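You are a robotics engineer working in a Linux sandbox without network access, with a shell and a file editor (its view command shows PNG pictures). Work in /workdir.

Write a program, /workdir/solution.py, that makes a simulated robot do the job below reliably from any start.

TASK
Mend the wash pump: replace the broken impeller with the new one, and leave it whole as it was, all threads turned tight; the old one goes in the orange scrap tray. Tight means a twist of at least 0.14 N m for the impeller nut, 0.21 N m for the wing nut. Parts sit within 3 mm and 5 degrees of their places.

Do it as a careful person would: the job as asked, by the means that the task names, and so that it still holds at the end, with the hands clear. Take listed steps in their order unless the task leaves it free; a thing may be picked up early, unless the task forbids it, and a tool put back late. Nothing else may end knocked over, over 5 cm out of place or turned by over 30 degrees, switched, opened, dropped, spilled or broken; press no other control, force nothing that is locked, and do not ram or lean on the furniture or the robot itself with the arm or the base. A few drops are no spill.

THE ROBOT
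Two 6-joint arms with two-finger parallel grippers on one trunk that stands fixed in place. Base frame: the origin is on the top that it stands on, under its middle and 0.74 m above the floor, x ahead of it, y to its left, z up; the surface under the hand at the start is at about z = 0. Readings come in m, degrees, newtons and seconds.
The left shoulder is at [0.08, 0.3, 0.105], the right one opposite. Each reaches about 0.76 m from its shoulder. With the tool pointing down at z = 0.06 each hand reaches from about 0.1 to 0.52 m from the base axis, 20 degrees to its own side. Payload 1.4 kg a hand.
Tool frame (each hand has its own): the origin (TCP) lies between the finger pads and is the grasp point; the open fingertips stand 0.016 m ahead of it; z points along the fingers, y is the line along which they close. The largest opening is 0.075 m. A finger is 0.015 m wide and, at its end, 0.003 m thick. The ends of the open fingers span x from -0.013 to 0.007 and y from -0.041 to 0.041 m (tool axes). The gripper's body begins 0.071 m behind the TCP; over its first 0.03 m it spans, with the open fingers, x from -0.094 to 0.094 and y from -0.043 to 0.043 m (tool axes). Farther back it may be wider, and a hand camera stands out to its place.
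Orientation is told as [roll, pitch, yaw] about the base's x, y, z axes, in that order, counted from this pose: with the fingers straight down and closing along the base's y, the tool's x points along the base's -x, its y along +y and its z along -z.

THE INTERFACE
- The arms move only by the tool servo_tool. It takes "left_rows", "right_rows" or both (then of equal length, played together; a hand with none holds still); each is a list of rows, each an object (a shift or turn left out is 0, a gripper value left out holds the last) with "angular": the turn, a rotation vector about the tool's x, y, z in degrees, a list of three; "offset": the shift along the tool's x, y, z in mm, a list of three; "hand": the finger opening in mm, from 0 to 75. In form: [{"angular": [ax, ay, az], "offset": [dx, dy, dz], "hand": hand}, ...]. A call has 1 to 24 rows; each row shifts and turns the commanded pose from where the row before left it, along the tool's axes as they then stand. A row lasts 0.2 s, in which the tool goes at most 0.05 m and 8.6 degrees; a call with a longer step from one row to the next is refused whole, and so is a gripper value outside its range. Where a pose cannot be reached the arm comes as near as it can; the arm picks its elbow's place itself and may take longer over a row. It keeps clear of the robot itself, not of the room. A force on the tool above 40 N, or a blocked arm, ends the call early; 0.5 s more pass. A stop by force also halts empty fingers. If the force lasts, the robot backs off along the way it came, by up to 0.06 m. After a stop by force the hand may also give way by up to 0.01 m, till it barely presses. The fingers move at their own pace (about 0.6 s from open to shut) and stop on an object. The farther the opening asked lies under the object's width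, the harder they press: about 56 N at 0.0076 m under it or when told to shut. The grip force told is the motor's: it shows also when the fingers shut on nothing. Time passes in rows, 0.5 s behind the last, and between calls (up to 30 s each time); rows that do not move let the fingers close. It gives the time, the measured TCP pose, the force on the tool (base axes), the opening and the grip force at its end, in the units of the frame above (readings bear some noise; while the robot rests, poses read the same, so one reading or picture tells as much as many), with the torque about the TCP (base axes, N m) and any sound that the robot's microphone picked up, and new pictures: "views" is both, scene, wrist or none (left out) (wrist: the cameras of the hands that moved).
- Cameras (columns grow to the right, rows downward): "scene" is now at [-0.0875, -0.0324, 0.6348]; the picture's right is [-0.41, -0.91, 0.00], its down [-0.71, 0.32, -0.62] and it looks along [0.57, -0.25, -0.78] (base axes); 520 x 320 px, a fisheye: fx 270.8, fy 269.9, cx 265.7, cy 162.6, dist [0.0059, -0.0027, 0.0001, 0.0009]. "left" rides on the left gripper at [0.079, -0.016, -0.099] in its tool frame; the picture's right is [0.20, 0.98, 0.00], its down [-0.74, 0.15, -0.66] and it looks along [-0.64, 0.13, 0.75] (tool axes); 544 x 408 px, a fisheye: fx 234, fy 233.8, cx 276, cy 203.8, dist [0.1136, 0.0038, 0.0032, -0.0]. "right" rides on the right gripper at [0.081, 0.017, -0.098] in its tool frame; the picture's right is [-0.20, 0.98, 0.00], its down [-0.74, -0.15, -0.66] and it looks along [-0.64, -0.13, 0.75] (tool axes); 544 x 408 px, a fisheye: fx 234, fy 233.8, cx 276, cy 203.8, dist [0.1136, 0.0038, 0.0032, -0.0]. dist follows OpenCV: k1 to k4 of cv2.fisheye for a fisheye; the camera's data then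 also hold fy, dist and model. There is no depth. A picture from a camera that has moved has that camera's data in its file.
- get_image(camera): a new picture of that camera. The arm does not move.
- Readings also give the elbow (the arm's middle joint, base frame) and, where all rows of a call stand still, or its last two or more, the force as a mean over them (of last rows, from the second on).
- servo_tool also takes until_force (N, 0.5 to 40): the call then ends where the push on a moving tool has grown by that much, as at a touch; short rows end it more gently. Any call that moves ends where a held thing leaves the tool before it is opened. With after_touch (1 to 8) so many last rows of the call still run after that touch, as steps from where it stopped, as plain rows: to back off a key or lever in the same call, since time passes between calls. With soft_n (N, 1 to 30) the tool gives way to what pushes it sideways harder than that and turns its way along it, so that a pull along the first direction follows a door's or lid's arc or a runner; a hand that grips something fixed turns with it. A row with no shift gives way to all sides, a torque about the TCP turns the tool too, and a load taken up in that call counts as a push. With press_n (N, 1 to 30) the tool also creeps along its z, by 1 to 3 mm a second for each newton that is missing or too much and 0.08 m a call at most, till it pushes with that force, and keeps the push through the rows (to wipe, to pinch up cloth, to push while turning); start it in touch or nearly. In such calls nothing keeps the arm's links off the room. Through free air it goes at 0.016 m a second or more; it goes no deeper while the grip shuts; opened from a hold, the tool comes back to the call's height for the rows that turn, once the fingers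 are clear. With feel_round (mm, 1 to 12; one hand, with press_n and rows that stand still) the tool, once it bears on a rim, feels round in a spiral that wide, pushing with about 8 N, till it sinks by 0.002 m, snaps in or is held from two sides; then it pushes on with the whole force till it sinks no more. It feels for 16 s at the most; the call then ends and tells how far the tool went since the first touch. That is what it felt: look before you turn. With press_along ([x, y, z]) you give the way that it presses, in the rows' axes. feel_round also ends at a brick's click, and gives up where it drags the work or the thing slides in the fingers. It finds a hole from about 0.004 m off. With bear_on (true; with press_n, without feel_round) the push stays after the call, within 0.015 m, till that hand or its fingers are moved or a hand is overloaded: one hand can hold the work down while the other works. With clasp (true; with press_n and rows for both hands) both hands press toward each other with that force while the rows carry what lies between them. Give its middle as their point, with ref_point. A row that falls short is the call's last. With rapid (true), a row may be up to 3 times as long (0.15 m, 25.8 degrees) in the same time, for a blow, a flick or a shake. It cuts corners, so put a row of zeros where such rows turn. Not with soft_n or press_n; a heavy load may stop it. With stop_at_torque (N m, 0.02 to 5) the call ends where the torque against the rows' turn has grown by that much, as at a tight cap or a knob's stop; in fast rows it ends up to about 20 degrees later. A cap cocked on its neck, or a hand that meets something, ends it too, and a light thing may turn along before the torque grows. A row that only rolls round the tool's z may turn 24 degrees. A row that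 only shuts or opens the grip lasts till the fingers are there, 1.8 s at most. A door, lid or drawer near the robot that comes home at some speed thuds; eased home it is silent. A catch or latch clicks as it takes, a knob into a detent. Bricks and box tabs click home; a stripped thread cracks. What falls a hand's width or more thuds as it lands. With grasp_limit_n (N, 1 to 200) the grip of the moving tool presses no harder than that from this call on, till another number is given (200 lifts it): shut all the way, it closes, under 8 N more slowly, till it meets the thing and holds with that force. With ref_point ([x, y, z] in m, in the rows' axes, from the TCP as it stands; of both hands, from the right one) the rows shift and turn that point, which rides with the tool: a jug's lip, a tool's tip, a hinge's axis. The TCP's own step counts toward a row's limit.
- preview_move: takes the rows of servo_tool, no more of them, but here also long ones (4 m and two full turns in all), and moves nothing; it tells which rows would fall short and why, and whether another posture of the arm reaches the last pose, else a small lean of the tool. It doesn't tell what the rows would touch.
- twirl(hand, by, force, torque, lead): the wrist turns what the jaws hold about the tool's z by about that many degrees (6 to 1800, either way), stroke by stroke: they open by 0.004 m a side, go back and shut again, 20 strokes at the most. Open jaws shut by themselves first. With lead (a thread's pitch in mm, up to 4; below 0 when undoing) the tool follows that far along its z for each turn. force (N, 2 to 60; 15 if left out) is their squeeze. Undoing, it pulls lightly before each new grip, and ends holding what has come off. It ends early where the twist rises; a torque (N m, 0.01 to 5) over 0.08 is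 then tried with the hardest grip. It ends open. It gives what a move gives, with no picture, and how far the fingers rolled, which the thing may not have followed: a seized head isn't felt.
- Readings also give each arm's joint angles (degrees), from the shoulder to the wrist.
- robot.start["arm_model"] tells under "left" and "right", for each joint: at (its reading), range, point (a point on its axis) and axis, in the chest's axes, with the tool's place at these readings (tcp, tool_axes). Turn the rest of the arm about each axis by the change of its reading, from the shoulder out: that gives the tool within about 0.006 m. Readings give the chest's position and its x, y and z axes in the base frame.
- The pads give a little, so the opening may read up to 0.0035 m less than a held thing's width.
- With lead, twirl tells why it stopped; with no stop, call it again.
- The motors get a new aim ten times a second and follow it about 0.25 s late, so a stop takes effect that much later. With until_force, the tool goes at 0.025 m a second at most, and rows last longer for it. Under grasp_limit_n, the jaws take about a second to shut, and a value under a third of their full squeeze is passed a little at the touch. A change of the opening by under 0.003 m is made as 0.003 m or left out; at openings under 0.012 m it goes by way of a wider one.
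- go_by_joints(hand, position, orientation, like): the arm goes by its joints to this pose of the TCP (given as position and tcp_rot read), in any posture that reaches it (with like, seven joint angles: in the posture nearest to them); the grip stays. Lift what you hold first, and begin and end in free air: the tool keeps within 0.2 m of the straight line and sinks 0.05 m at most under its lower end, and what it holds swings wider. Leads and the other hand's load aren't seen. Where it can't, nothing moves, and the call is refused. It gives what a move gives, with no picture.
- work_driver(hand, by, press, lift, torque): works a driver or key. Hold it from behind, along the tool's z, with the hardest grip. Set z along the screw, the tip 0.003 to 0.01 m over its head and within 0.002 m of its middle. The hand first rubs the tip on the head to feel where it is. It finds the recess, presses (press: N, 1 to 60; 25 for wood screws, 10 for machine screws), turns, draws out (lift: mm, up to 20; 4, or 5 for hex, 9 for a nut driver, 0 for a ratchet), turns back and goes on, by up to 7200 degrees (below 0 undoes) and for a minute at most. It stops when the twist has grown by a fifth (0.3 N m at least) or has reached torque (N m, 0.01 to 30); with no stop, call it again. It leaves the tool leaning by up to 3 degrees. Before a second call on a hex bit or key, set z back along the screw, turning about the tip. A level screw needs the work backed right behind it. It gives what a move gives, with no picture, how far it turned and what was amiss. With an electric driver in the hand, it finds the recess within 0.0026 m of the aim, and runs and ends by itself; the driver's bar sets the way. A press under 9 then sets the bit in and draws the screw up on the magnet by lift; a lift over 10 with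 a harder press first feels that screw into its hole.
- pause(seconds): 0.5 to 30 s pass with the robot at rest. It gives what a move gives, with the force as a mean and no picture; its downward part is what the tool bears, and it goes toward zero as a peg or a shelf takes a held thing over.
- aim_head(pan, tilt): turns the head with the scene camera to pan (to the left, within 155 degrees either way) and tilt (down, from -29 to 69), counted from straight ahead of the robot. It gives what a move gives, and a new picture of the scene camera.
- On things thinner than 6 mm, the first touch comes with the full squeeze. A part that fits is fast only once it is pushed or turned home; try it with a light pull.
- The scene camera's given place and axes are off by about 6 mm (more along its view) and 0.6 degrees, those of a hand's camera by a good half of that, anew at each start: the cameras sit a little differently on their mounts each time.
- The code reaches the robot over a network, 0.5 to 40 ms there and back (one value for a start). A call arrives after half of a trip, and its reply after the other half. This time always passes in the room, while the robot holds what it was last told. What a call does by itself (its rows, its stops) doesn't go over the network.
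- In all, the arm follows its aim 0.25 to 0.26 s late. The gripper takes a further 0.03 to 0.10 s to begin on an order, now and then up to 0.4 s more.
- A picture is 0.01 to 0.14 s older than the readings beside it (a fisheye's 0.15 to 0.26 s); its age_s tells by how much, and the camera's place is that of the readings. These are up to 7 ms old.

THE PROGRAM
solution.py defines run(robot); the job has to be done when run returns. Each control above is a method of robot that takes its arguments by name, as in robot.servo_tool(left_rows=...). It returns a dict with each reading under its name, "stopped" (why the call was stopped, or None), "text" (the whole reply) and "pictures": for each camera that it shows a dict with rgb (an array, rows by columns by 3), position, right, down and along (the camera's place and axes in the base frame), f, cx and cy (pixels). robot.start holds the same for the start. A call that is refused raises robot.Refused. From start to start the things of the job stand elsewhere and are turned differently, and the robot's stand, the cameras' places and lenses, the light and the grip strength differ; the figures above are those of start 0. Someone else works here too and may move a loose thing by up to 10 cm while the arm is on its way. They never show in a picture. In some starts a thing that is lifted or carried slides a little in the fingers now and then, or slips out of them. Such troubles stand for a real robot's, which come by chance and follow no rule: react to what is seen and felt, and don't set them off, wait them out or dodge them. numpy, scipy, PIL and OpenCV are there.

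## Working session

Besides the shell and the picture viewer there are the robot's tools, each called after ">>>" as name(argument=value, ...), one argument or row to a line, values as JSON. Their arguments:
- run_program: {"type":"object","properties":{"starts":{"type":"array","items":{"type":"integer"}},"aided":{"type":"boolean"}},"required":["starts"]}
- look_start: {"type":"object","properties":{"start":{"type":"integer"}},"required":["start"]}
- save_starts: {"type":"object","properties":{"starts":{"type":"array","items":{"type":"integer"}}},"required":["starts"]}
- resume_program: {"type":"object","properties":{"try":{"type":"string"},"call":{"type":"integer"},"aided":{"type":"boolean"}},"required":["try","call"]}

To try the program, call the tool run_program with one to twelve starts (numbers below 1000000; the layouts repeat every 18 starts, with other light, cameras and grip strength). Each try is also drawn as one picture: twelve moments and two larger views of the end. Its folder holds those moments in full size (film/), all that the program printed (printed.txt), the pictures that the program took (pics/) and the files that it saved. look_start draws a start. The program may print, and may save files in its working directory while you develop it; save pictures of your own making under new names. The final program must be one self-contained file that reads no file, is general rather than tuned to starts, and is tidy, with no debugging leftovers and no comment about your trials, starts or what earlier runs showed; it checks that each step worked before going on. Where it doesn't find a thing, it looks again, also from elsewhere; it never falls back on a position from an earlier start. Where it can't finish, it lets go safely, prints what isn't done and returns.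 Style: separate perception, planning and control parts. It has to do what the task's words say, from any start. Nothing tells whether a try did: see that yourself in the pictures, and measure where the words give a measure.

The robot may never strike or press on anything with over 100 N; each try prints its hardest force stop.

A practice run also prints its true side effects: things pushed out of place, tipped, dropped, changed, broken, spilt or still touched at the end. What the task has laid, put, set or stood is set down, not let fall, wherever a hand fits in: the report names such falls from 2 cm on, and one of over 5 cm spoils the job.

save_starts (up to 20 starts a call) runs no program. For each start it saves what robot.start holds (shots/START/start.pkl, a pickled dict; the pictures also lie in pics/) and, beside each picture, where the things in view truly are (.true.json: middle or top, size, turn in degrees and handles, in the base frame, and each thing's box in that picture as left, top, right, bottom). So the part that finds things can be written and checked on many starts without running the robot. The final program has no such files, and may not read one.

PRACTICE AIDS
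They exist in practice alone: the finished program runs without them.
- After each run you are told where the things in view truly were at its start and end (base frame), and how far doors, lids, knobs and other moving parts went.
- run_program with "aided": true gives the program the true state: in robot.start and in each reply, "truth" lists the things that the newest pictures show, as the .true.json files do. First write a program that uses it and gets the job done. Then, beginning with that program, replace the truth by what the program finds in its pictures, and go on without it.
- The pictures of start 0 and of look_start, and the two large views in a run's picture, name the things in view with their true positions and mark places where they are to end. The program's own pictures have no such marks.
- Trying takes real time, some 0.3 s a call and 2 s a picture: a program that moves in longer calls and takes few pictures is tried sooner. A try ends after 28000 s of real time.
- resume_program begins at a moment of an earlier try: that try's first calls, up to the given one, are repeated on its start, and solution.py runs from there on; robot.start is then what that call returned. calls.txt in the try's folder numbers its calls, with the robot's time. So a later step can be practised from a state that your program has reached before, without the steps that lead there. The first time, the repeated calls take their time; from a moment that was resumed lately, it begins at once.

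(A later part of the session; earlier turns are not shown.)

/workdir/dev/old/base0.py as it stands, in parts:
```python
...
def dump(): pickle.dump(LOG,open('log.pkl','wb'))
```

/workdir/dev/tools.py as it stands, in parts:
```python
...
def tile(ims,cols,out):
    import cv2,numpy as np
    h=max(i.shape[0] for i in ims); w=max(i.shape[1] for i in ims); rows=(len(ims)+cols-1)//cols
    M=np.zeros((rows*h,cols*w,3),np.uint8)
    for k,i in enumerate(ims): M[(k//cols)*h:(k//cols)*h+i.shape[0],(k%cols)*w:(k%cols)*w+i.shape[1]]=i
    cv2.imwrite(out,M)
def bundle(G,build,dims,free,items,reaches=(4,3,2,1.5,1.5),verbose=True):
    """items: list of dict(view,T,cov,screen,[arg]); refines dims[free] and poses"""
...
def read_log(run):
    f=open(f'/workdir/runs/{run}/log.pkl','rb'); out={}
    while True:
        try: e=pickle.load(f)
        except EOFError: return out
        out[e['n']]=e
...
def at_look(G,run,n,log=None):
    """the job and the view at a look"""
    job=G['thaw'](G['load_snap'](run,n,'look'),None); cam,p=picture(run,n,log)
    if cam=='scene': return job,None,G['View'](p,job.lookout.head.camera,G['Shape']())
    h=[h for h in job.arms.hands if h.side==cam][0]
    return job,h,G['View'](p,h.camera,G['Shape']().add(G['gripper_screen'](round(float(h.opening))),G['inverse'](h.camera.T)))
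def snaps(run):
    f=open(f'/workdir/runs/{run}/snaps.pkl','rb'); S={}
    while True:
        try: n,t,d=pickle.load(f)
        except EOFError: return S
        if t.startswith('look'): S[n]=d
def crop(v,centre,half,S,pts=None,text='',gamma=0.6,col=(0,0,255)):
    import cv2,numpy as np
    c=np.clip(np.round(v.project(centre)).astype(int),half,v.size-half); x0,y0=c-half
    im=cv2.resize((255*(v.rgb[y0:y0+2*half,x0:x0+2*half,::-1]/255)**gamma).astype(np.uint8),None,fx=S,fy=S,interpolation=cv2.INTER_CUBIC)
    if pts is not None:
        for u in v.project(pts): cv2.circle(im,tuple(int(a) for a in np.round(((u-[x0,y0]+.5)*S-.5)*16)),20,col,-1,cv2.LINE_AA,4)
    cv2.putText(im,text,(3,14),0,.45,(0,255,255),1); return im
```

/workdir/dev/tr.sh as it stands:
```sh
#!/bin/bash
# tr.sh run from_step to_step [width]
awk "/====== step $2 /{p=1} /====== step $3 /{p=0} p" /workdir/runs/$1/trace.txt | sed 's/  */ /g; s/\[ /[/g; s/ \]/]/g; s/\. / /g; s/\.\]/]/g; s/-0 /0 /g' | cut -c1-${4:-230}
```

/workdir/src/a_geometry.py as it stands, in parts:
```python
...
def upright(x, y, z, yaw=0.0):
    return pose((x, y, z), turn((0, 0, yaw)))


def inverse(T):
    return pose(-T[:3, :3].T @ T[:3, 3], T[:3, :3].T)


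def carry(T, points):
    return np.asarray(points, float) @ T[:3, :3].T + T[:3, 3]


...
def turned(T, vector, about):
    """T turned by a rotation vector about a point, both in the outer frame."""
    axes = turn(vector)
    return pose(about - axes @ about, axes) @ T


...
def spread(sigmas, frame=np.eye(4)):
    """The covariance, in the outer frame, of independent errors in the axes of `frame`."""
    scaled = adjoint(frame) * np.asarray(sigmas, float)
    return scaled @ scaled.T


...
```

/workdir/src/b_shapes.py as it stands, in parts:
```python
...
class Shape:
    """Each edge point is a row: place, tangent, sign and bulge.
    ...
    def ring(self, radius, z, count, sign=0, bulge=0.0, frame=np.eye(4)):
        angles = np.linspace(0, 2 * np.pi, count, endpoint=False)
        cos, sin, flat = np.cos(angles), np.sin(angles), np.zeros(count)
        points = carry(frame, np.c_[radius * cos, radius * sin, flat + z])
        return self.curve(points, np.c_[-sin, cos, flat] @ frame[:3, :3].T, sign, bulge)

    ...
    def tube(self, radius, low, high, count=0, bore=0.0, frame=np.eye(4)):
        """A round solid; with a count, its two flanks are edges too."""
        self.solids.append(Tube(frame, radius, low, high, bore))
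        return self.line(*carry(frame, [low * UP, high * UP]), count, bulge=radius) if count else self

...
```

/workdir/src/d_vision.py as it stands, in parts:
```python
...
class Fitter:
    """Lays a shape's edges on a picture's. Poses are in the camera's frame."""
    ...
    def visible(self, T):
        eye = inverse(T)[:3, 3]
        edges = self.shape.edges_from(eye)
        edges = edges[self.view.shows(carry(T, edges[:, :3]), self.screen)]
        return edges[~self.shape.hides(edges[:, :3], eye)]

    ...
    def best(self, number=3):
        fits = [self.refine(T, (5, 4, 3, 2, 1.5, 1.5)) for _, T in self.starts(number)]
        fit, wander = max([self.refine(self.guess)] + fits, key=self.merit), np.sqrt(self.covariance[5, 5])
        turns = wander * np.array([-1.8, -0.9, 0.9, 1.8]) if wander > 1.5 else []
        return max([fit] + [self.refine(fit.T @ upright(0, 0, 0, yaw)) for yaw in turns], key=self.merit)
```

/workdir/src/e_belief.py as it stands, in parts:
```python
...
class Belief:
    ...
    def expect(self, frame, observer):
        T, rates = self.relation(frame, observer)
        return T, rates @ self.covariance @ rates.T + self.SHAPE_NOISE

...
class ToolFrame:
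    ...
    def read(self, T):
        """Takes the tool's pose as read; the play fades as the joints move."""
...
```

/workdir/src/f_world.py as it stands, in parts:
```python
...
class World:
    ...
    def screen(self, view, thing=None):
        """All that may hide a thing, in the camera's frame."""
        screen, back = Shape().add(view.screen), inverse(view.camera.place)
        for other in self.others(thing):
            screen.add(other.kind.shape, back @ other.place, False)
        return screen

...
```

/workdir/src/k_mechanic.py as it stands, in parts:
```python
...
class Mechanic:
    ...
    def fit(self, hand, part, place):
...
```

```bash
cd /workdir; dev/tr.sh 012_start23 10 11 200 | grep -v "stopped in row" | sed -n '90,190p' | sed "s/{'rapid': True, 'stop_at_torque': 0.09}/ST/" | cut -c1-150
```

```text
#396 [780] l 1r p[261.3 49.3 107.9] yaw 6.9 lean 2.1 lag[0.1 -0.2 0][0 -0.1 -0] F[1.8 -1.7 2.2] T[0.01 0.02 -0.07] o 20.9 g 26 q4 78
#397 [781] l 15r ST p[261 48.9 108] yaw 2.3 lean 1.7 lag[0 0 0][0 0 0] F[2.3 -1.6 2.4] T[0.07 -0.01 -0.12] o 20.9 g 26 q4 78
 twist 53.7 unwound -0.101 STOPPED | true [260 50 91] yaw 75.0 tilt 0 offseat [0 0 0]
#398 [782] l 1r p[260.9 49 108] yaw 2.4 lean 1.7 lag[0.1 -0.1 -0][0 0 -0.1] F[2.5 -1.6 2.8] T[0.03 0.02 -0.04] o 20.9 g 26 q4 78
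#399 [782] l 1r p[260.9 49 108] yaw 2.4 lean 1.7 lag[0.1 -0.1 -0][0 0 -0.1] F[2.3 -1.5 2.6] T[0.02 0 -0.07] o 20.9 g 26 q4 78
#400 [783] l 14r ST p[261.1 49 108.3] yaw -1.4 lean 1.8 lag[0 0 0][0 0 0] F[3.4 -2 2] T[-0.01 0 -0.16] o 20.9 g 25 q4 79
 twist 50.0 unwound -0.111 STOPPED | true [260 50 91] yaw 71.0 tilt 0 offseat [0 0 0]
#401 [784] l 1r p[261.1 49.1 108.3] yaw -1.4 lean 1.8 lag[0 -0.1 0][0 0 0] F[1.8 -1.5 2.4] T[-0.04 0.01 -0.06] o 20.9 g 26 q4 79
#402 [785] l 1r p[260.9 49.1 108.3] yaw -1.4 lean 1.8 lag[0.1 -0.1 0][0 0 0] F[2.2 -1.4 2.1] T[0.05 -0.02 -0.09] o 20.9 g 26 q4 79
#403 [786] l 14r ST p[261.2 49.2 108.6] yaw -4.8 lean 2.0 lag[0 0 0][0 0 0] F[2.6 -2.5 2.2] T[0.08 -0.02 -0.11] o 20.9 g 26 q4 79
 twist 46.6 unwound -0.121 STOPPED | true [260 50 91] yaw 70.0 tilt 0 offseat [0 0 0]
#404 [786] l 1r p[261.2 49.3 108.5] yaw -4.8 lean 2.0 lag[0 -0.1 -0][-0.1 0 0] F[1.9 -2.4 2.6] T[0.04 0.02 -0.06] o 20.9 g 26 q4 79
#405 [787] l 1r p[261.1 49.2 108.5] yaw -4.8 lean 2.0 lag[0.1 -0.1 -0][-0.1 0 0] F[1.7 -2 2.5] T[0.07 0.01 -0.08] o 20.9 g 26 q4 79
#406 [788] l 14r ST p[261.1 49.1 108.5] yaw -7.4 lean 1.7 lag[0 0 0][0 0 0] F[1.7 -2 3.1] T[0.1 -0.03 -0.06] o 20.9 g 26 q4 79
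 twist 44.0 unwound -0.128 STOPPED | true [260 50 91] yaw 70.0 tilt 0 offseat [0 0 0]
#407 [789] l 1r p[261.1 49.2 108.5] yaw -7.4 lean 1.7 lag[0 -0.1 0][0 0 0] F[2 -1.8 2.4] T[0.08 -0.05 -0.06] o 20.9 g 26 q4 79
#408 [789] l 1r p[261.1 49.2 108.5] yaw -7.4 lean 1.7 lag[0 -0.1 0][0 0 0] F[1.6 -1.5 2.5] T[0.05 0 -0.07] o 20.9 g 26 q4 79
#409 [790] l 13r ST p[261 49 108.6] yaw -9.5 lean 1.6 lag[0 0 0][0 0 0] F[1.9 -2 2.3] T[0.06 -0.02 -0.06] o 20.9 g 27 q4 79
 twist 41.9 unwound -0.134 STOPPED | true [260 50 91] yaw 70.0 tilt 0 offseat [0 0 0]
#410 [791] l 1r p[260.9 49 108.6] yaw -9.5 lean 1.6 lag[0.1 0 -0][0 0 0] F[2 -1.8 2.5] T[0.05 0.02 -0.06] o 20.9 g 27 q4 79
#411 [792] l 1r p[260.9 49 108.6] yaw -9.5 lean 1.6 lag[0.1 0 -0][0 0 0] F[1.6 -1.5 2.5] T[0.04 -0.01 -0.01] o 20.9 g 27 q4 79
#412 [793] l 13r ST p[261.5 48.8 109] yaw -12.0 lean 1.8 lag[0 0 0][0 0 0] F[2.3 -2.9 2.3] T[0.02 -0.03 -0.08] o 20.9 g 27 q4 80
 twist 39.4 unwound -0.141 STOPPED | true [260 50 91] yaw 69.0 tilt 0 offseat [0 0 0]
#413 [793] l 1r p[261.4 48.9 108.9] yaw -12.0 lean 1.8 lag[0.1 -0.1 0.1][0 0 0] F[2 -1.9 2.1] T[0.05 0.01 -0.03] o 20.9 g 27 q4 80
#414 [794] l 1r p[261.4 48.9 108.9] yaw -11.9 lean 1.8 lag[0.1 -0.1 0.1][0 0 -0.1] F[2.3 -2.2 2.6] T[0.06 -0.03 -0.02] o 20.9 g 27 q4 80
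#415 [795] l 13r ST p[261.1 48.7 109] yaw -13.9 lean 1.8 lag[0 0 0][0 0 0] F[1.7 -2.7 2.2] T[0.03 -0.03 -0.11] o 20.9 g 27 q4 80
 twist 37.5 unwound -0.146 STOPPED | true [260 50 91] yaw 69.0 tilt 0 offseat [0 0 0]
#416 [796] l 1r p[261.1 48.8 109] yaw -13.9 lean 1.8 lag[0 -0.1 0][0 0 0] F[1.8 -1.6 2.4] T[0.06 -0.02 -0.05] o 20.9 g 27 q4 80
#417 [796] l 1r p[261.2 48.8 109] yaw -13.8 lean 1.8 lag[0 -0.1 0][0 0 -0.1] F[1.9 -1.3 2.3] T[0.02 0 -0.04] o 20.9 g 27 q4 80
#418 [797] l 13r ST p[261.1 48.7 109.1] yaw -16.1 lean 1.7 lag[0 0 0][0 0 0] F[1.9 -2.5 3.5] T[0 0.02 -0.1] o 21.2 g 28 q4 80
 twist 35.3 unwound -0.152 STOPPED | true [260 50 91] yaw 69.0 tilt 0 offseat [0 0 0]
#419 [798] l 1r p[261.1 48.8 109.1] yaw -16.1 lean 1.7 lag[0 -0.1 0][0 0 0] F[2.3 -1.6 2.6] T[0.06 -0.02 -0.06] o 20.9 g 27 q4 80
#420 [799] l 1r p[261.1 48.8 109.1] yaw -16.1 lean 1.7 lag[0 -0.1 0][0 0 0] F[1.7 -1.6 2.2] T[0.03 -0.05 -0.06] o 20.9 g 28 q4 80
#421 [800] l 13r ST p[261.7 48.5 109.6] yaw -19.3 lean 1.5 lag[0 0 0][0 0 0] F[2.5 -2 1.6] T[-0.1 -0.01 -0.12] o 20.9 g 27 q4 80
 twist 32.1 unwound -0.161 STOPPED | true [260 50 91] yaw 76.0 tilt 0 offseat [0 0 0]
#422 [800] l 1r p[261.7 48.6 109.5] yaw -19.2 lean 1.5 lag[0 -0.1 0.1][-0.1 0 -0.1] F[2.2 -1.4 1.9] T[-0.05 -0.01 -0.1] o 20.9 g 28 q4 80
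#423 [801] l 1r p[261.7 48.6 109.5] yaw -19.2 lean 1.5 lag[0 -0.1 0.1][-0.1 0 -0.1] F[2.5 -1.1 2.2] T[0 0.02 -0.1] o 20.9 g 27 q4 80
#424 [802] l 12r ST p[261.5 48.6 109.6] yaw -26.0 lean 1.4 lag[0 0 0][0 0 0] F[2.7 -2.2 1.9] T[-0.01 0 -0.11] o 20.9 g 26 q4 80
 twist 25.4 unwound -0.180 STOPPED | true [260 50 91] yaw 79.0 tilt 0 offseat [0 0 0]
#425 [803] l 1r p[261.5 48.7 109.6] yaw -26.0 lean 1.4 lag[0 -0.1 -0][0 0 0] F[1.9 -1.6 2.1] T[-0.02 0.04 -0.06] o 20.9 g 26 q4 80
#426 [804] l 1r p[261.4 48.7 109.6] yaw -26.0 lean 1.4 lag[0.1 -0.1 0][0 0 0] F[2 -1.6 2] T[-0.01 0.06 -0.06] o 20.9 g 25 q4 80
#427 [804] l 12r ST p[261.5 48.6 109.3] yaw -30.1 lean 1.4 lag[0 0 0][0 0 0] F[1.8 -1.4 1.9] T[-0.04 0.03 -0.15] o 20.9 g 26 q4 80
 twist 21.3 unwound -0.191 STOPPED | true [260 50 91] yaw 75.0 tilt 0 offseat [0 0 0]
#428 [805] l 1r p[261.5 48.7 109.3] yaw -30.1 lean 1.5 lag[0 -0.1 -0][-0.1 -0.1 0] F[2.1 -1.6 2.3] T[-0.08 0.09 -0.06] o 20.9 g 25 q4 80
#429 [806] l 1r p[261.5 48.7 109.3] yaw -30.1 lean 1.5 lag[0 -0.1 -0][-0.1 -0.1 0] F[1.8 -1.3 2.2] T[-0.04 0.07 -0.11] o 20.9 g 26 q4 80
#430 [807] l 11r ST p[261.7 48.4 109.3] yaw -33.3 lean 1.3 lag[0 0 0][0 0 0] F[0.6 0.6 1.2] T[-0.05 0.06 -0.05] o 20.9 g 26 q4 80
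 twist 18.1 unwound -0.200 STOPPED | true [260 50 91] yaw 73.0 tilt 0 offseat [0 0 0]
#431 [808] l 1r p[261.7 48.4 109.3] yaw -33.3 lean 1.3 lag[0 0 0][-0.1 0.1 0] F[1.1 -0.5 1.1] T[0.04 -0.03 -0.09] o 20.9 g 26 q4 80
#432 [808] l 1r p[261.7 48.4 109.3] yaw -33.3 lean 1.3 lag[0 0 0][-0.1 0.1 0] F[1.1 -0.4 1.2] T[-0.04 0.08 -0.07] o 20.9 g 26 q4 80
#433 [809] l 11r ST p[262.1 47.8 109.4] yaw -36.4 lean 1.3 lag[0 0 0][0 0 0] F[0.3 -0.7 -0.5] T[-0.04 0.02 -0.11] o 20.9 g 26 q4 80
 twist 15.1 unwound -0.209 STOPPED | true [260 50 91] yaw 77.0 tilt 0 offseat [0 0 0]
#434 [810] l 1r p[262.2 47.9 109.4] yaw -36.4 lean 1.3 lag[-0.1 -0.1 -0.1][-0.1 0.1 0] F[1 -0.7 0.4] T[0.05 -0.07 -0.1] o 20.9 g 25 q4 80
#435 [811] l 1r p[262.2 47.9 109.4] yaw -36.4 lean 1.3 lag[-0.1 -0.1 -0.1][-0.1 0.1 0] F[0.5 -0.8 0.7] T[0 0.03 -0.06] o 20.9 g 26 q4 80
#436 [812] l 11r ST p[262.2 47.4 109.9] yaw -40.5 lean 1.3 lag[0 0 0][0 0 0] F[1.2 0.8 0.3] T[-0.07 0.06 -0.12] o 20.9 g 26 q4 80
 twist 10.9 unwound -0.220 STOPPED | true [260 50 91] yaw 75.0 tilt 0 offseat [0 0 0]
#437 [812] l 1r p[262.3 47.6 109.9] yaw -40.5 lean 1.4 lag[-0.1 -0.2 0][-0.1 -0.1 0] F[0.8 -0.5 0.5] T[-0.05 0.02 -0.09] o 20.9 g 26 q4 81
#438 [813] l 1r p[262.4 47.6 109.9] yaw -40.4 lean 1.4 lag[-0.1 -0.2 0][-0.1 -0.1 -0.1] F[0.8 -0.3 0.5] T[0.04 -0.06 -0.07] o 20.9 g 26 q4 81
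#439 [814] l 10r ST p[262 47.6 109.8] yaw -44.3 lean 1.2 lag[0 0 0][0 0 0] F[-1.3 1.1 -1.3] T[0 -0.03 -0.09] o 20.9 g 26 q4 80
 twist 7.1 unwound -0.231 STOPPED | true [260 50 91] yaw 72.0 tilt 0 offseat [0 0 0]
#440 [815] l 1r p[262.1 47.7 109.8] yaw -44.3 lean 1.2 lag[-0.1 -0.1 -0][0 0 0] F[-1.1 1.2 -1.1] T[-0.01 -0.05 -0.08] o 20.9 g 26 q4 80
#441 [815] l 1r p[262.1 47.7 109.8] yaw -44.3 lean 1.2 lag[-0.1 -0.1 -0][0 0 0] F[-0.4 0.6 -1] T[0.02 -0.06 -0.08] o 20.9 g 26 q4 80
#442 [816] l 10r ST p[261.9 47.2 109.7] yaw -47.6 lean 1.3 lag[0 0 0][0 0 0] F[-0.7 2 -0.8] T[0.05 0.04 -0.06] o 20.9 g 26 q4 80
 twist 3.8 unwound -0.240 STOPPED | true [260 50 91] yaw 70.0 tilt 0 offseat [0 0 0]
#443 [817] l 1r p[262.1 47.3 109.7] yaw -47.6 lean 1.1 lag[-0.2 -0.1 0][0.1 0.1 0] F[0 -0.2 0.3] T[0.02 0.01 -0.07] o 20.9 g 26 q4 80
#444 [818] l 1r p[262.1 47.3 109.7] yaw -47.6 lean 1.1 lag[-0.2 -0.1 0][0.1 0.1 0] F[0.3 0 0.2] T[0.01 -0.01 -0.09] o 20.9 g 26 q4 80
!!!!!! TROUBLE <run_path>.Trouble: the impeller nut has not found its thread
#445 [819] l 3r [42.0] p[261.8 47.2 109.6] yaw -47.1 lean 1.2 lag[0.2 0 0.1][0 0.1 -0.5] F[1.3 -1.3 0.5] T[-0.01 0 -0.01] o 41.8 g 0 q4 80
#446 [821] l 6r p[260.6 47.1 159.4] yaw -47.0 lean 2.8 lag[0.9 0.7 0.3][-0.2 -0.3 -0.7] F[-0.4 0.6 -1.2] T[-0.03 -0.01 0.01] o 41.8 g 0 q4 87
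 plan impeller nut -> on_pump: left yaw -156 pitch 0 0.0s
#447 [824] l 15r [44.0] p[259.4 49.8 141.9] yaw -140.0 lean 0.2 lag[1.4 -0.2 0.1][0 -0.1 -1.3] F[0.4 -0.2 -0.6] T[0.03 0 0] o 44.6 g 0 q4 83
 see@448 motor ok 0.75 n277 d[-1.5 -0.7 0 0 0.1 -0.1] / 0.76 n277 d[-1.5 -0.7 0 0 0 -0.1] col 1.00 sd[0.8 0.9 0.4 0.2 0.1 0.3] 0.3s
 at [260.4 49.3 8.1] yaw 0.1 tilt 0.1 | true [260 50 8] yaw -90.0 tilt 0
#449 [827] l 6r {'until_force': 15} p[259.1 49.9 113.9] yaw -140.2 lean 0.3 lag[1.1 -0.6 -0.8][-0.2 -0.2 -1.1] F[1.3 -1.3 1] T[0 -0.01 0.02] o 44.6 g 
 see@450 motor ok 0.75 n261 d[-0.1 -0.2 0 0 0 0] / 0.75 n261 d[-0.1 -0.2 0 0 0 0.1] col 1.00 sd[0.5 0.6 0.3 0.1 0.1 0.2] 0.2s
 at [260.3 49.3 8.1] yaw 0.1 tilt 0.1 | true [260 50 8] yaw -90.0 tilt 0
#451 [828] l 4r p[260.2 50.3 110.2] yaw -140.6 lean 0.3 lag[0.1 -0.9 -0.1][0.3 0 -0.7] F[-0.1 -0.4 0.1] T[-0.02 0.01 0.03] o 44.6 g 0 q4 75
#452 [830] l 3r p[260.1 48.6 110.1] yaw -141.2 lean 0.1 lag[0.2 0.8 -0][0 -0.1 -0.1] F[-1.2 1.8 -0.9] T[-0.02 0.03 0.03] o 44.6 g 0 q4 76
#453 [831] l 3r p[260.8 49.3 110.3] yaw -141.2 lean 0.1 lag[-0.5 0.1 -0.2][0 -0.1 -0.1] F[0.2 -0.4 0.2] T[-0.03 0.02 -0.02] o 44.6 g 0 q4 76
#454 [832] l 3r [18.0] p[260.2 49.5 110.2] yaw -141.4 lean 0.2 lag[0.1 -0.1 -0.1][-0.2 -0.2 0.1] F[0.5 -1.9 2] T[0.06 0.06 0.02] o 20.9 g 25 q4 76
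#455 [834] l 9r {'rapid': True} p[261.7 49.7 110.4] yaw 37.6 lean 0.5 lag[-1.8 -0.7 -0.1][0 0.5 0.9] F[0.4 0.6 0.4] T[-0.11 -0.09 -0.04] o 20.9 g 25 q
 twist 90.0 unwound 6.500 | true [260 50 92] yaw -129.0 tilt 0 offseat [0 0 1]
#456 [836] l 3r [16.5] p[262 49.7 110.2] yaw 37.6 lean 0.3 lag[-2 -0.7 -0][-0.1 0.3 0.9] F[-1.5 2 0] T[-0.05 -0.02 -0.03] o 20.9 g 32 q4 76
#457 [837] l 8r {'until_force': 9} p[262.4 49.9 110.9] yaw 37.9 lean 0.7 lag[0 0 0][0 0 0] F[2.4 -2.8 1.3] T[0.12 0.05 -0.05] o 20.9 g 32 q4 76
#458 [838] l 3r p[261.6 49.4 110.6] yaw 38.5 lean 0.4 lag[-1.2 0 -0.4][-0.1 0.4 0.2] F[3.1 -1.6 3.4] T[0.12 0.05 -0.07] o 20.9 g 31 q4 76
#459 [841] l 11r [44.0]{'rapid': True} p[258.6 48.9 109.7] yaw -140.7 lean 0.6 lag[1.8 0.4 0.4][0.2 -0.5 -0.7] F[0.9 -1 0.2] T[0.03 0.04 0.04] o 43.6 
 see@460 motor ok 0.74 n259 d[-0.7 -0.4 0 -0.1 0 -0.1] / 0.74 n259 d[-0.7 -0.4 0 -0.1 0 -0] col 1.00 sd[0.7 0.8 0.4 0.2 0.1 0.2] 0.2s
 at [260.2 49.2 8.1] yaw 0.1 tilt 0.1 | true [260 50 8] yaw -90.0 tilt 0
#461 [842] l 3r p[260 49.5 110] yaw -141.3 lean 0.6 lag[0.3 -0.2 0.2][0.5 -0.3 -0.2] F[1 -2.2 0.5] T[0 0.06 0.07] o 43.6 g 0 q4 75
#462 [845] l 10r [18.0]{'rapid': True} p[261.7 49.6 110] yaw 37.8 lean 0.3 lag[-1.8 -0.4 0.3][0.1 0.2 0.8] F[1.5 -0.9 0.3] T[-0.07 -0.05 -0.02] o 20.9
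 twist 90.0 unwound 6.999 | true [260 50 92] yaw 51.0 tilt 0 offseat [0 0 1]
#463 [846] l 3r [16.5] p[261.8 49.8 109.9] yaw 37.9 lean 0.4 lag[-1.9 -0.6 0.4][0.2 0.2 0.7] F[0.4 -0.3 0.2] T[-0.12 -0.05 0.01] o 20.9 g 32 q4 75
#464 [848] l 8r {'until_force': 9} p[261.9 49.4 110.1] yaw 37.9 lean 0.2 lag[0 0 0][0 0 0] F[2.5 -1.4 1.4] T[0.15 0.13 -0.06] o 20.9 g 32 q4 76
#465 [849] l 3r p[261.4 49.4 110.1] yaw 38.7 lean 0.3 lag[-1.2 0 0.1][0.1 0.3 -0.1] F[2.6 -2.1 0.8] T[0.17 0.05 -0.05] o 20.9 g 32 q4 75
#466 [852] l 10r [44.0]{'rapid': True} p[259.1 49 110] yaw -140.5 lean 0.5 lag[1.1 0.3 0.1][0.4 -0.3 -0.9] F[-1.3 1 -1.4] T[-0.01 0 -0.01] o 43.6 g 0 
#467 [854] l 10r [18.0]{'rapid': True} p[261.4 49.6 110.5] yaw 38.5 lean 0.4 lag[-1.2 -0.2 -0.3][0.2 0.3 0.1] F[-0.3 -0.3 1.1] T[-0.07 -0.06 -0.02] o 
 twist 90.0 unwound 7.499 | true [260 50 93] yaw -129.0 tilt 0 offseat [0 0 2]
#468 [856] l 3r [16.5] p[260.9 49.1 110.4] yaw 38.7 lean 0.6 lag[-0.7 0.3 -0.2][0.4 0.4 -0.1] F[1.9 -0.2 2] T[-0.02 0 -0.07] o 20.9 g 32 q4 75
#469 [857] l 9r {'until_force': 9} p[262.1 50 110.7] yaw 38.8 lean 0.5 lag[0 0 0][0 0 0] F[1 -1.3 -0.3] T[0.14 0.05 -0.01] o 20.9 g 32 q4 76
#470 [858] l 3r p[261 49.2 110.3] yaw 38.8 lean 0.5 lag[-0.8 0.2 -0.1][0.2 0.4 -0.2] F[2.4 -0.8 3.1] T[0.11 -0.01 -0.02] o 20.9 g 32 q4 75
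#471 [861] l 10r [44.0]{'rapid': True} p[258.4 48.4 110.1] yaw -140.9 lean 0.9 lag[1.8 0.9 -0][0.3 -0.8 -0.5] F[0.7 -2.5 0.4] T[0.02 -0.01 0.02] o 43.
#472 [864] l 10r [18.0]{'rapid': True} p[261.5 49.6 110.3] yaw 38.1 lean 0.5 lag[-1.3 -0.2 -0.1][0.2 0.4 0.5] F[2.6 -0.1 2.3] T[-0.07 -0.05 -0.04] o 2
```

```bash
cd /workdir; cat dev/tools.py; for s in 18 19 24 33 30; do echo "== $s"; grep "======" runs/012_start$s/trace.txt | awk '{printf "%s@%s ", $3, $(NF-4)} END {print ""}'; grep "see@.* impeller nut" -A1 runs/012_start$s/trace.txt | grep -v "^--" | head -14 | sed 's/  */ /g; s/\[ /[/g; s/ \]/]/g; s/\. / /g; s/ col.*//' | paste - - | cut -c1-250; done
```

```text
import os,sys,pickle,glob,json
def load_src(names=None):
    code=''.join(open(f).read() for f in sorted(glob.glob('/workdir/src/*.py')) if names is None or os.path.basename(f)[0] in names)
    return code
def draw(view,pts,S=2,col=(0,0,255),im=None,gamma=0.75):
    import cv2,numpy as np
    if im is None: im=cv2.resize((255*(view.rgb[...,::-1]/255)**gamma).astype(np.uint8),None,fx=S,fy=S,interpolation=cv2.INTER_CUBIC)
    for u in view.project(pts):
        if np.abs(u).max()<2000: cv2.circle(im,tuple(int(a) for a in np.round(((u+.5)*S-.5)*16)),12,col,-1,cv2.LINE_AA,4)
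    return im
def tile(ims,cols,out):
    import cv2,numpy as np
    h=max(i.shape[0] for i in ims); w=max(i.shape[1] for i in ims); rows=(len(ims)+cols-1)//cols
    M=np.zeros((rows*h,cols*w,3),np.uint8)
    for k,i in enumerate(ims): M[(k//cols)*h:(k//cols)*h+i.shape[0],(k%cols)*w:(k%cols)*w+i.shape[1]]=i
    cv2.imwrite(out,M)
def bundle(G,build,dims,free,items,reaches=(4,3,2,1.5,1.5),verbose=True):
    """items: list of dict(view,T,cov,screen,[arg]); refines dims[free] and poses"""
    import numpy as np
    nudge,carry,inverse,step_of=G['nudge'],G['carry'],G['inverse'],G['step_of']
    d0=dict(dims)
    for it in items: it.setdefault('T0',it['T'])
    for reach in reaches:
        H=np.eye(len(free))*0.02; g=np.array([d0[k]-dims[k] for k in free])*0.02; sup=[]
        cache={}
        def shapes(arg):
            if repr(arg) not in cache:
                a=() if arg is None else (arg,)
                cache[repr(arg)]=[build(dims,*a)]+[build({**dims,k:dims[k]+0.01},*a) for k in free]
            return cache[repr(arg)]
        for it in items:
            sh=shapes(it.get('arg')); v=it['view']
            F=G['Fitter'](v,sh[0],it.get('screen') or G['Shape'](),it['T0'],it['cov']); fit=F.refine(it['T'],(reach,reach)); it['T']=T=fit.T; it['fit']=fit; it['F']=F; sup.append(fit.support)
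            eye=inverse(T)[:3,3]; E=sh[0].edges_from(eye)
            ok=v.shows(carry(T,E[:,:3]),F.screen)&~sh[0].hides(E[:,:3],eye)
            if ok.sum()<8: continue
            px,n=F.lay(E[ok],T); off,cl=F.search(px,n,E[ok][:,6],reach); w=cl/(1+(off/(reach/2.5))**2)**2/.36
            A=np.einsum('nij,ni->nj',F.rates(E[ok],T),n)
            B=np.array([((v.project(carry(T,s.edges_from(eye)[ok][:,:3]))-px)*n).sum(1)/0.01 for s in sh[1:]]).T
            AA=A.T@(A*w[:,None])+F.prior; AB=A.T@(B*w[:,None]); a=A.T@(w*off)-F.prior@step_of(inverse(it['T0'])@T)
            H+=B.T@(B*w[:,None])-AB.T@np.linalg.solve(AA,AB); g+=B.T@(w*off)-AB.T@np.linalg.solve(AA,a)
        s=np.linalg.solve(H,g)
        for k,x in zip(free,s): dims[k]+=float(np.clip(x,-3,3))
        if verbose: print(round(np.mean(sup),3),{k:round(dims[k],2) for k in free})
    if verbose: print('sd',dict(zip(free,np.sqrt(np.diag(np.linalg.inv(H))).round(2).tolist())))
    return dims

def offline(run,files,upto=10**6,quiet=True,patch=None):
    """replays a try through sources + dev files; returns the globals"""
    import io,contextlib
    G={}; exec(load_src()+''.join(open('/workdir/'+f).read() for f in files),G); G['REPLAY']=(run,upto); G['OFFLINE']=True
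    if patch: patch(G)
    class Stub:
        class Refused(Exception): pass
    try:
        with contextlib.redirect_stdout(io.StringIO() if quiet else sys.stdout): G['run'](Stub())
    except AttributeError as e:
        if 'Stub' not in str(e): raise
    return G

def env():
    G={}; exec(load_src()+open('/workdir/dev/spy.py').read(),G); return G
def read_log(run):
    f=open(f'/workdir/runs/{run}/log.pkl','rb'); out={}
    while True:
        try: e=pickle.load(f)
        except EOFError: return out
        out[e['n']]=e
def picture(run,n,log=None):
    import cv2
    log=log or read_log(run); cam,p=list(log[n]['r']['pictures'].items())[0]
    ns=[k for k in sorted(log) if log[k]['name'] in ('get_image','aim_head')]
    files=sorted(glob.glob(f'/workdir/runs/{run}/pics/*.png'),key=lambda f:int(os.path.basename(f).split('_')[0]))
    f=files[len(files)-len(ns)+ns.index(n)]; assert cam in f,(f,cam)
    return cam,dict(p,rgb=cv2.imread(f)[...,::-1].copy())
def at_look(G,run,n,log=None):
    """the job and the view at a look"""
    job=G['thaw'](G['load_snap'](run,n,'look'),None); cam,p=picture(run,n,log)
    if cam=='scene': return job,None,G['View'](p,job.lookout.head.camera,G['Shape']())
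    h=[h for h in job.arms.hands if h.side==cam][0]
    return job,h,G['View'](p,h.camera,G['Shape']().add(G['gripper_screen'](round(float(h.opening))),G['inverse'](h.camera.T)))
def snaps(run):
    f=open(f'/workdir/runs/{run}/snaps.pkl','rb'); S={}
    while True:
        try: n,t,d=pickle.load(f)
        except EOFError: return S
        if t.startswith('look'): S[n]=d
def crop(v,centre,half,S,pts=None,text='',gamma=0.6,col=(0,0,255)):
    import cv2,numpy as np
    c=np.clip(np.round(v.project(centre)).astype(int),half,v.size-half); x0,y0=c-half
    im=cv2.resize((255*(v.rgb[y0:y0+2*half,x0:x0+2*half,::-1]/255)**gamma).astype(np.uint8),None,fx=S,fy=S,interpolation=cv2.INTER_CUBIC)
    if pts is not None:
        for u in v.project(pts): cv2.circle(im,tuple(int(a) for a in np.round(((u-[x0,y0]+.5)*S-.5)*16)),20,col,-1,cv2.LINE_AA,4)
    cv2.putText(im,text,(3,14),0,.45,(0,255,255),1); return im
== 18
0@0 1@3 2@38 3@94 4@150 5@204 6@221 7@244 8@296 9@337 10@362 10@647 10@655 t@1038 
 see@288 impeller nut ok 0.51 n19 d[-0.3 0.4 -0.3 -0.5 -0.5 0.] / 0.60 n21 d[-0.1 0.1 0.6 -2.4 -2.3 0.]	 at [262 -100.4 120.7] yaw -179.8 tilt 0.9 offseat [-0.05 -0.87 29.66] inhand [0.6 0 11.] | true [260 -101 120.] yaw 73.0 tilt 1 offseat [0 -1 29.
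 see@291 impeller nut ok 0.80 n19 d[-0.2 0.2 -0.3 0.7 0.6 0.] / 0.80 n20 d[-0.5 0.4 0 1.1 1 0.1]	 at [303.9 -280.3 38.5] yaw 20.4 tilt 0.8 inhand [0.8 -0 11.3] | true [303 -281 39.] yaw -87.0 tilt 1
 see@296 impeller nut ok 0.09 n46 d[-0 -0.2 0 0 0 0.] / 0.67 n46 d[-5.5 -5.8 -0.9 0.6 -1 0.3]	 at [303.6 -281.5 8.8] yaw 20.2 tilt 1.1 | true [302 -281 8.] yaw -87.0 tilt 0
 see@364 impeller nut ok 0.78 n46 d[-0.6 1 1 0.7 -0.3 -0.2] / 0.81 n46 d[-0.9 0.7 1.9 -0.1 -0.8 -1.2]	 at [302.5 -281.2 9.9] yaw 20.1 tilt 1.8 | true [302 -281 8.] yaw -87.0 tilt 0
 see@366 impeller nut ok 0.57 n46 d[-0.1 -0.9 -1.4 -0.4 -0.8 0.3] / 0.67 n46 d[-1 -1.4 -0.6 -0.6 -0 0.9]	 at [303.2 -282.1 8.7] yaw 20.6 tilt 2.4 | true [302 -281 8.] yaw -87.0 tilt 0
 see@372 impeller nut ok 0.46 n20 d[0.3 0.2 0.3 -0.3 0.4 -0.] / 0.53 n20 d[1.8 1 2.2 3.2 -6.4 0.]	 at [303.4 -282 33.7] yaw 20.6 tilt 2.0 inhand [0.2 0 15.6] | true [302 -281 32.] yaw -87.0 tilt 0
 see@374 impeller nut ok 0.65 n20 d[0.1 0.1 0.1 -0.1 0 -0.] / 0.66 n20 d[0.1 0.1 0 -0.4 0.1 -0.]	 at [260 -100.7 133.1] yaw 105.6 tilt 0.6 offseat [-1.41 -0.21 42.08] inhand [0.1 0 15.6] | true [258 -99 132.] yaw -2.0 tilt 2 offseat [-2 1 41.]
== 19
0@0 1@3 2@38 3@93 4@144 5@201 6@221 7@242 8@297 9@316 10@339 10@992 10@1001 t@1686 
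 see@286 impeller nut ok 0.77 n20 d[-0.5 0.3 -0.3 -0.6 -0.9 0.] / 0.82 n20 d[-0.4 0.3 -0 -1 -1.7 0.]	 at [262.3 0.5 120.1] yaw -180.0 tilt 1.3 offseat [2.07 0.25 29.15] inhand [0.4 -0 19.] | true [261 1 120.] yaw 75.0 tilt 1 offseat [1 1 29.]
 see@290 impeller nut ok 0.91 n20 d[0 0 -0 0 -0.1 -0.] / 0.92 n20 d[0.1 0.1 -0 0.3 -0.4 -0.]	 at [379.7 -265.2 46.] yaw -19.7 tilt 0.3 inhand [0.4 0 19.] | true [379 -267 45.] yaw -125.0 tilt 1
 see@297 impeller nut ok 0.51 n46 d[0.2 -0.6 0 0.1 0 0.] / 0.67 n46 d[1.3 -1.8 -2.6 1.8 0.4 -0.1]	 at [380.4 -266.9 6.2] yaw -19.8 tilt 1.8 | true [380 -266 8.] yaw -125.0 tilt 0
 see@342 impeller nut ok 0.57 n46 d[-0.9 2.3 1.2 1.1 -0.8 -0.3] / 0.79 n46 d[-2.1 3 3.6 -1.1 -0.8 5.1]	 at [379.6 -263.3 10.1] yaw -14.5 tilt 0.9 | true [380 -266 8.] yaw -125.0 tilt 0
 see@344 impeller nut ok 0.75 n46 d[0.4 -0 0.1 -0.1 -0.5 -0.5] / 0.79 n46 d[0.9 -0.3 -0.4 -0.3 -1.1 -3.1]	 at [379.4 -264 10.1] yaw -20.2 tilt 1.1 | true [380 -266 8.] yaw -125.0 tilt 0
 see@349 impeller nut ok 0.69 n20 d[0.2 -0 0 -0.1 0.2 -0.] / 0.74 n20 d[0.3 -0.1 -0.4 -0.1 0.9 -0.]	 at [380.4 -263.6 33.1] yaw -20.3 tilt 1.0 inhand [0.3 0 15.7] | true [381 -266 31.] yaw -125.0 tilt 0
 see@352 impeller nut ok 0.53 n21 d[-0.2 0.1 -0.1 -0.1 -0.2 -0.] / 0.65 n20 d[-0.7 0.3 -0.7 0.6 1.7 -0.]	 at [264.1 -0.4 128.4] yaw 165.3 tilt 3.0 offseat [4.47 -0.33 37.36] inhand [0.9 0.1 16.4] | true [263 0 128.] yaw 64.0 tilt 3 offseat [3 0 37.]
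== 24
0@0 1@3 2@38 3@95 4@146 5@203 6@225 7@246 8@301 9@320 10@342 10@1088 t@1848 
 see@291 impeller nut ok 0.87 n19 d[-0.1 0.1 -0.1 -0.1 -0.2 -0.] / 0.87 n20 d[-0.2 0.2 0.1 -0.1 -0.2 0.]	 at [260.5 1.9 122.4] yaw -179.8 tilt 0.7 offseat [0.84 2.49 31.37] inhand [-0.1 0 13.9] | true [261 2 122.] yaw 74.0 tilt 1 offseat [1 2 31.]
 see@294 impeller nut ok 0.52 n19 d[-0 0 -0 0 -0 0.] / 0.75 n20 d[-2 1.3 -2.7 6.3 9 0.]	 at [362.4 -279.8 39.6] yaw 38.8 tilt 10.8 inhand [1.7 -0 16.7] | true [364 -280 42.] yaw -68.0 tilt 1
 see@301 impeller nut ok 0.72 n46 d[-0.1 -0.4 2.3 -0.1 -0.2 -0.] / 0.80 n46 d[-0.5 -0.2 3.2 -0.8 -0.6 -0.7]	 at [364.8 -279.3 8.4] yaw 38.0 tilt 0.1 | true [364 -279 8.] yaw -68.0 tilt 0
 see@344 impeller nut ok 0.77 n46 d[-0 0.6 0.8 0 -0.1 0.] / 0.80 n46 d[-0.5 1 1.9 -0.3 -0.2 -0.1]	 at [363.7 -279.4 9.8] yaw 38.1 tilt 0.1 | true [364 -279 8.] yaw -68.0 tilt 0
 see@346 impeller nut ok 0.59 n46 d[-0.1 0 0.2 -0 -0.1 -0.] / 0.62 n46 d[0.3 -0.1 0.1 -0.1 -1.5 -1.3]	 at [363.6 -279.4 10.] yaw 38.1 tilt 0.2 | true [364 -279 8.] yaw -68.0 tilt 0
 see@352 impeller nut ok 0.52 n20 d[0.5 -0.2 0.3 0.1 0.5 -0.] / 0.70 n20 d[-0.5 0.4 -1.1 3.2 5.2 -0.]	 at [364.2 -278.7 32.3] yaw 38.3 tilt 5.8 inhand [0.7 0 17.4] | true [366 -278 31.] yaw -69.0 tilt 1
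 see@355 impeller nut ok 0.18 n20 d[-0.4 0.2 0 0.3 0.2 0.] / 0.61 n20 d[-0.3 0.2 -0.1 -1.2 -1.5 0.]	 at [258 -0.4 133.] yaw -179.4 tilt 1.8 offseat [0.01 -0.18 41.74] inhand [1.2 0 17.5] | true [259 1 131.] yaw 72.0 tilt 8 offseat [-1 1 40.]
== 33
0@0 1@3 2@38 3@91 4@142 5@199 6@218 7@236 8@288 9@310 10@338 10@1374 t@2327 
 see@280 impeller nut ok 0.85 n20 d[-0.3 -0.1 0.2 -0.6 0.6 0.] / 0.92 n20 d[-0.9 -0.4 -0.3 -1.2 1.7 0.]	 at [258.1 49 121.2] yaw -179.7 tilt 0.7 offseat [-1.77 0.91 30.2] inhand [-0.2 -0.1 14.5] | true [259 52 120.] yaw 90.0 tilt 0 offseat [-1 2 29.]
 see@282 impeller nut ok 0.82 n20 d[-0 0.1 -0.1 0 -0 0.] / 0.83 n20 d[-0.2 -0.1 -0.4 -0 0.2 -0.]	 at [364.2 335.8 42.8] yaw 148.8 tilt 0.1 inhand [-0.2 -0.1 14.6] | true [364 337 39.] yaw 59.0 tilt 1
 see@288 impeller nut ok 0.15 n46 d[0 0.3 -0.1 -0 0 0.] / 0.59 n46 d[0.9 -4.5 0.9 -0.8 1.4 -0.2]	 at [367.1 337.8 9.1] yaw 148.6 tilt 1.6 | true [366 337 8.] yaw 59.0 tilt 0
 see@340 impeller nut ok 0.71 n46 d[-1.1 1.8 0.5 -0.3 -0.2 0.] / 0.78 n46 d[-1.8 1.5 -0.4 -0.7 0.9 0.9]	 at [366.5 337.8 9.3] yaw 148.8 tilt 1.6 | true [366 337 8.] yaw 59.0 tilt 0
 see@342 impeller nut ok 0.65 n46 d[-0.3 -0 0.3 -0.2 0 0.2] / 0.65 n46 d[-0.3 -0 0.4 -0.5 0.1 -0.2]	 at [366.7 337.8 9.5] yaw 148.9 tilt 1.8 | true [366 337 8.] yaw 59.0 tilt 0
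 see@349 impeller nut ok 0.84 n21 d[-0.7 -0.5 0.7 -0.2 0.1 0.] / 0.89 n21 d[-0.9 -0.7 0.6 -0.6 0.5 0.]	 at [367 339.4 34.3] yaw 149.0 tilt 2.1 inhand [-0 -0 13.7] | true [367 337 31.] yaw 59.0 tilt 0
 see@351 impeller nut ok 0.78 n21 d[-0.1 0 -0 0.1 0 0.] / 0.81 n21 d[-0.4 -0.1 -0.5 0.3 0.1 0.]	 at [259.6 51 129.7] yaw -179.9 tilt 0.0 offseat [-0.82 1.03 38.68] inhand [-0.1 -0 13.8] | true [260 52 130.] yaw 90.0 tilt 1 offseat [0 2 39.]
== 30
0@0 1@3 2@39 3@94 4@150 5@207 6@227 7@251 8@305 9@325 10@349 10@716 t@1368 
 see@296 impeller nut ok 0.65 n18 d[-0.5 0.5 -0.4 -0.6 -0.6 0.] / 0.71 n19 d[-0.2 0.3 0 -1.9 -1.7 0.]	 at [260.5 -99.2 119.9] yaw -179.7 tilt 1.0 offseat [0.48 1.58 28.85] inhand [0.6 0 15.4] | true [261 -99 120.] yaw 73.0 tilt 1 offseat [1 1 29.]
 see@299 impeller nut ok 0.91 n18 d[-0 0.1 -0.1 0.1 0 -0.] / 0.92 n18 d[0.1 0.1 -0.2 0.2 -0.2 -0.]	 at [319 -280 43.] yaw 20.1 tilt 0.2 inhand [0.6 0 15.4] | true [317 -281 42.] yaw -88.0 tilt 1
 see@305 impeller nut ok 0.68 n46 d[-1.1 0.3 0.2 -0.1 -0.1 -0.] / 0.71 n46 d[-1.4 0.7 1.1 -0.2 -0.3 0.]	 at [319.3 -279.9 8.9] yaw 20.0 tilt 0.2 | true [318 -280 8.] yaw -88.0 tilt 0
 see@351 impeller nut ok 0.81 n46 d[0.2 0.5 -0.2 0 0 0.] / 0.82 n46 d[0.2 0.4 -0.5 -0.3 0.3 -0.6]	 at [318.5 -278.9 8.1] yaw 20.1 tilt 0.1 | true [318 -280 8.] yaw -88.0 tilt 0
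 see@353 impeller nut ok 0.64 n46 d[0.3 0.2 0.1 -0.1 -0.2 -0.] / 0.68 n46 d[0.6 0.2 0.3 -0.5 -1.1 0.]	 at [318.5 -278.7 8.2] yaw 20.1 tilt 0.3 | true [318 -280 8.] yaw -88.0 tilt 0
 see@358 impeller nut ok 0.62 n19 d[0.2 -0.2 0.2 0.3 0.3 -0.] / 0.84 n19 d[-0.4 0.5 -0.7 3.2 3.1 0.]	 at [317.9 -278.1 30.6] yaw 20.1 tilt 4.1 inhand [0.1 0 16.2] | true [318 -280 31.] yaw -88.0 tilt 0
 see@361 impeller nut ok 0.53 n19 d[-0 -0 -0 -0.1 0 -0.] / 0.78 n20 d[1.2 -1.1 0.6 -3.8 -3.8 0.]	 at [257.9 -97.5 133.1] yaw 180.0 tilt 5.4 offseat [-1.05 2.58 42.14] inhand [-1.2 0.1 15.6] | true [259 -98 132.] yaw 72.0 tilt 4 offseat [-1 2 41.]
```

```bash
cd /workdir; cat > /tmp/capv.py <<'E'
import sys; sys.path.insert(0,'/workdir/dev'); from tools import *
G=env(); globals().update(G); ims=[]
for run,n in (('012_start23',280),('012_start23',282),('012_start23',349),('012_start24',294),('012_start30',358),('012_start33',282),('012_start23',342),('012_start24',346)):
    job,h,v=at_look(G,run,n); w=job.world; T,C=w.belief.expect(w.cap,v.camera)
    F=Fitter(v,w.cap.kind.shape,w.screen(v,w.cap),T,C); fit=F.best(); E=F.visible(fit.T)
    ims.append(crop(v,carry(T,(0,0,10)),36,5,carry(fit.T,E[:,:3]),f'{run[4:]} {n} {fit.support:.2f}'))
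tile(ims,4,'/workdir/v/cap.png')
E
python3 /tmp/capv.py
```

```text
(no output)
```

View /workdir/v/cap.png

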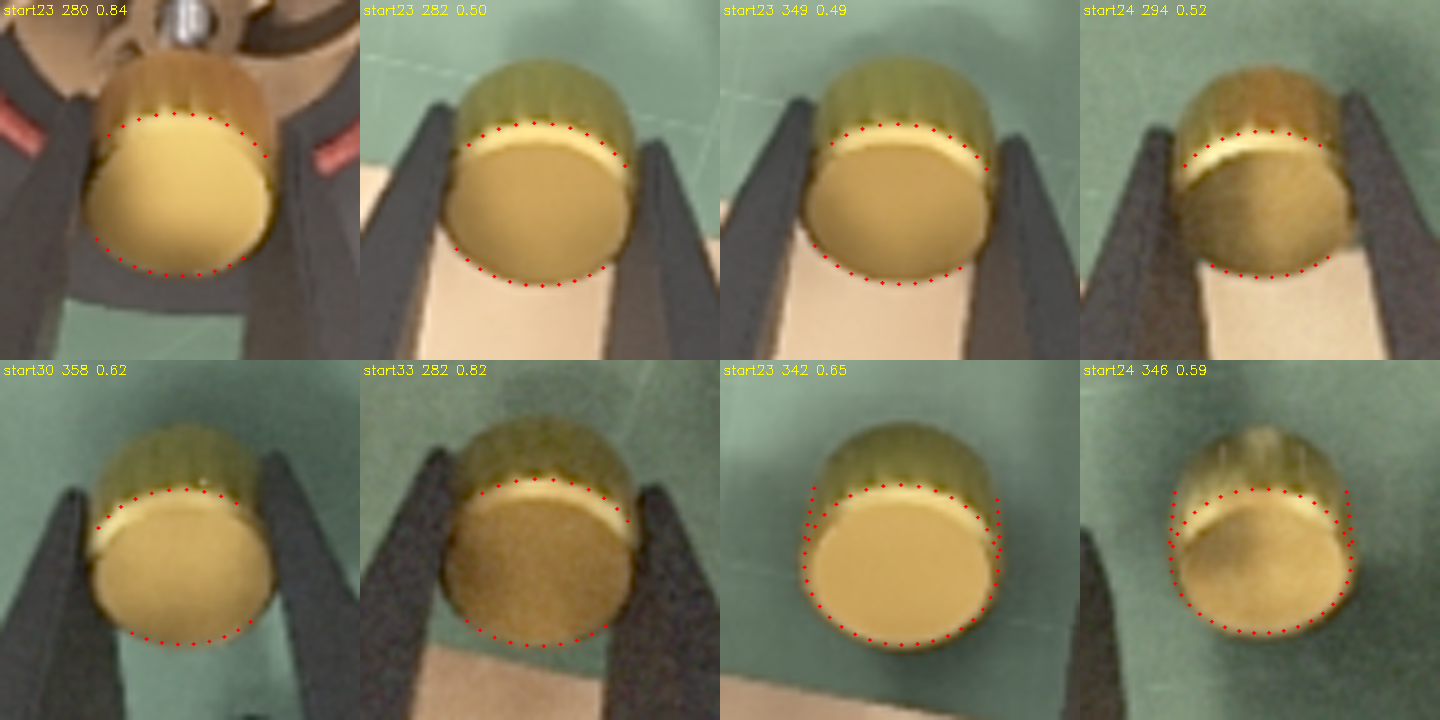

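```bash
cd /workdir; cat > /tmp/capfit.py <<'E'
import os; os.environ['OMP_NUM_THREADS']='1'
import sys,re; sys.path.insert(0,'/workdir/dev'); from tools import *
G=env(); globals().update(G); items=[]
for s in (18,19,23,24,33,30):
    run=f'012_start{s}'; L=read_log(run); S=snaps(run); G['load_snap']=lambda r,n,t:S[n]
    ns=[int(n) for n in re.findall(r'see@(\d+) impeller nut ok',open(f'runs/{run}/trace.txt').read())][:8]
    for n in ns:
        job,h,v=at_look(G,run,n,L); w=job.world; c=w.cap
        tr=[t for t in L[n]['r']['truth'] if t['name']=='impeller nut']
        if c.held:
            # upright in the hand
            T=c.T; a=carry(T,(0,0,12)); ax=-np.eye(3)[2]; cur=T[:3,2]; rv=np.degrees(np.cross(cur,ax)); c.T=turned(T,rv,a)
        T,C=w.belief.expect(c,v.camera)
        if not c.held:
            P=c.place; T=inverse(v.camera.place)@upright(*P[:2,3],8,0)
        C=spread((2,2,2,.5,.5,1)) if c.held else spread((3,3,.7,.3,.3,1))
        F=Fitter(v,Shape().ring(10.75,14.75,36).tube(11.05,0,13.5,5),w.screen(v,c),T,C); 
        items.append(dict(view=v,T=F.best().T,cov=C,screen=w.screen(v,c),held=c.held,tag=f'{s} {n}'))
def build(d):
    return Shape().ring(d['rA'],d['zA'],36).ring(d['rT'],15,30).ring(d['rB'],d['zB'],30).tube(d['rF'],0.6,13.4,5).tube(9.3,0,14.9)
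d=bundle(G,build,dict(rA=11,zA=13.8,rT=9.7,rB=11,zB=0.3,rF=11.05),['rA','zA','rT','zB','rF'],items,(2,1.5,1.5,1.5))
print(np.round([i['fit'].support for i in items],2))
ims=[crop(i['view'],carry(i['T'],(0,0,8)),32,4,carry(i['T'],i['F'].visible(i['T'])[:,:3]),f"{i['tag']} {i['fit'].support:.2f}") for i in items[::3]]
tile(ims,6,'/workdir/v/cap.png'); pickle.dump([(i['tag']) for i in items],open('/tmp/x.pkl','wb'))
E
python3 /tmp/capfit.py
```

```text
0.735 {'rA': 11.05, 'zA': 13.44, 'rT': 9.8, 'zB': -0.32, 'rF': 11.05}
0.773 {'rA': 11.06, 'zA': 13.35, 'rT': 9.83, 'zB': -0.46, 'rF': 11.07}
0.776 {'rA': 11.06, 'zA': 13.31, 'rT': 9.85, 'zB': -0.52, 'rF': 11.09}
0.777 {'rA': 11.06, 'zA': 13.3, 'rT': 9.85, 'zB': -0.54, 'rF': 11.09}
sd {'rA': 0.02, 'zA': 0.04, 'rT': 0.02, 'zB': 0.09, 'rF': 0.06}
[0.78 0.9  0.62 0.72 0.82 0.83 0.75 0.84 0.78 0.85 0.55 0.65 0.72 0.84 0.73 0.75 0.76 0.93 0.74 0.73 0.71 0.91 0.85 0.72 0.79 0.93 0.74 0.72 0.71 0.85 0.84 0.77 0.78 0.9  0.61 0.7  0.7  0.88 0.76 0.82 0.89 0.9  0.62
 0.69 0.74 0.9  0.86 0.73]
```

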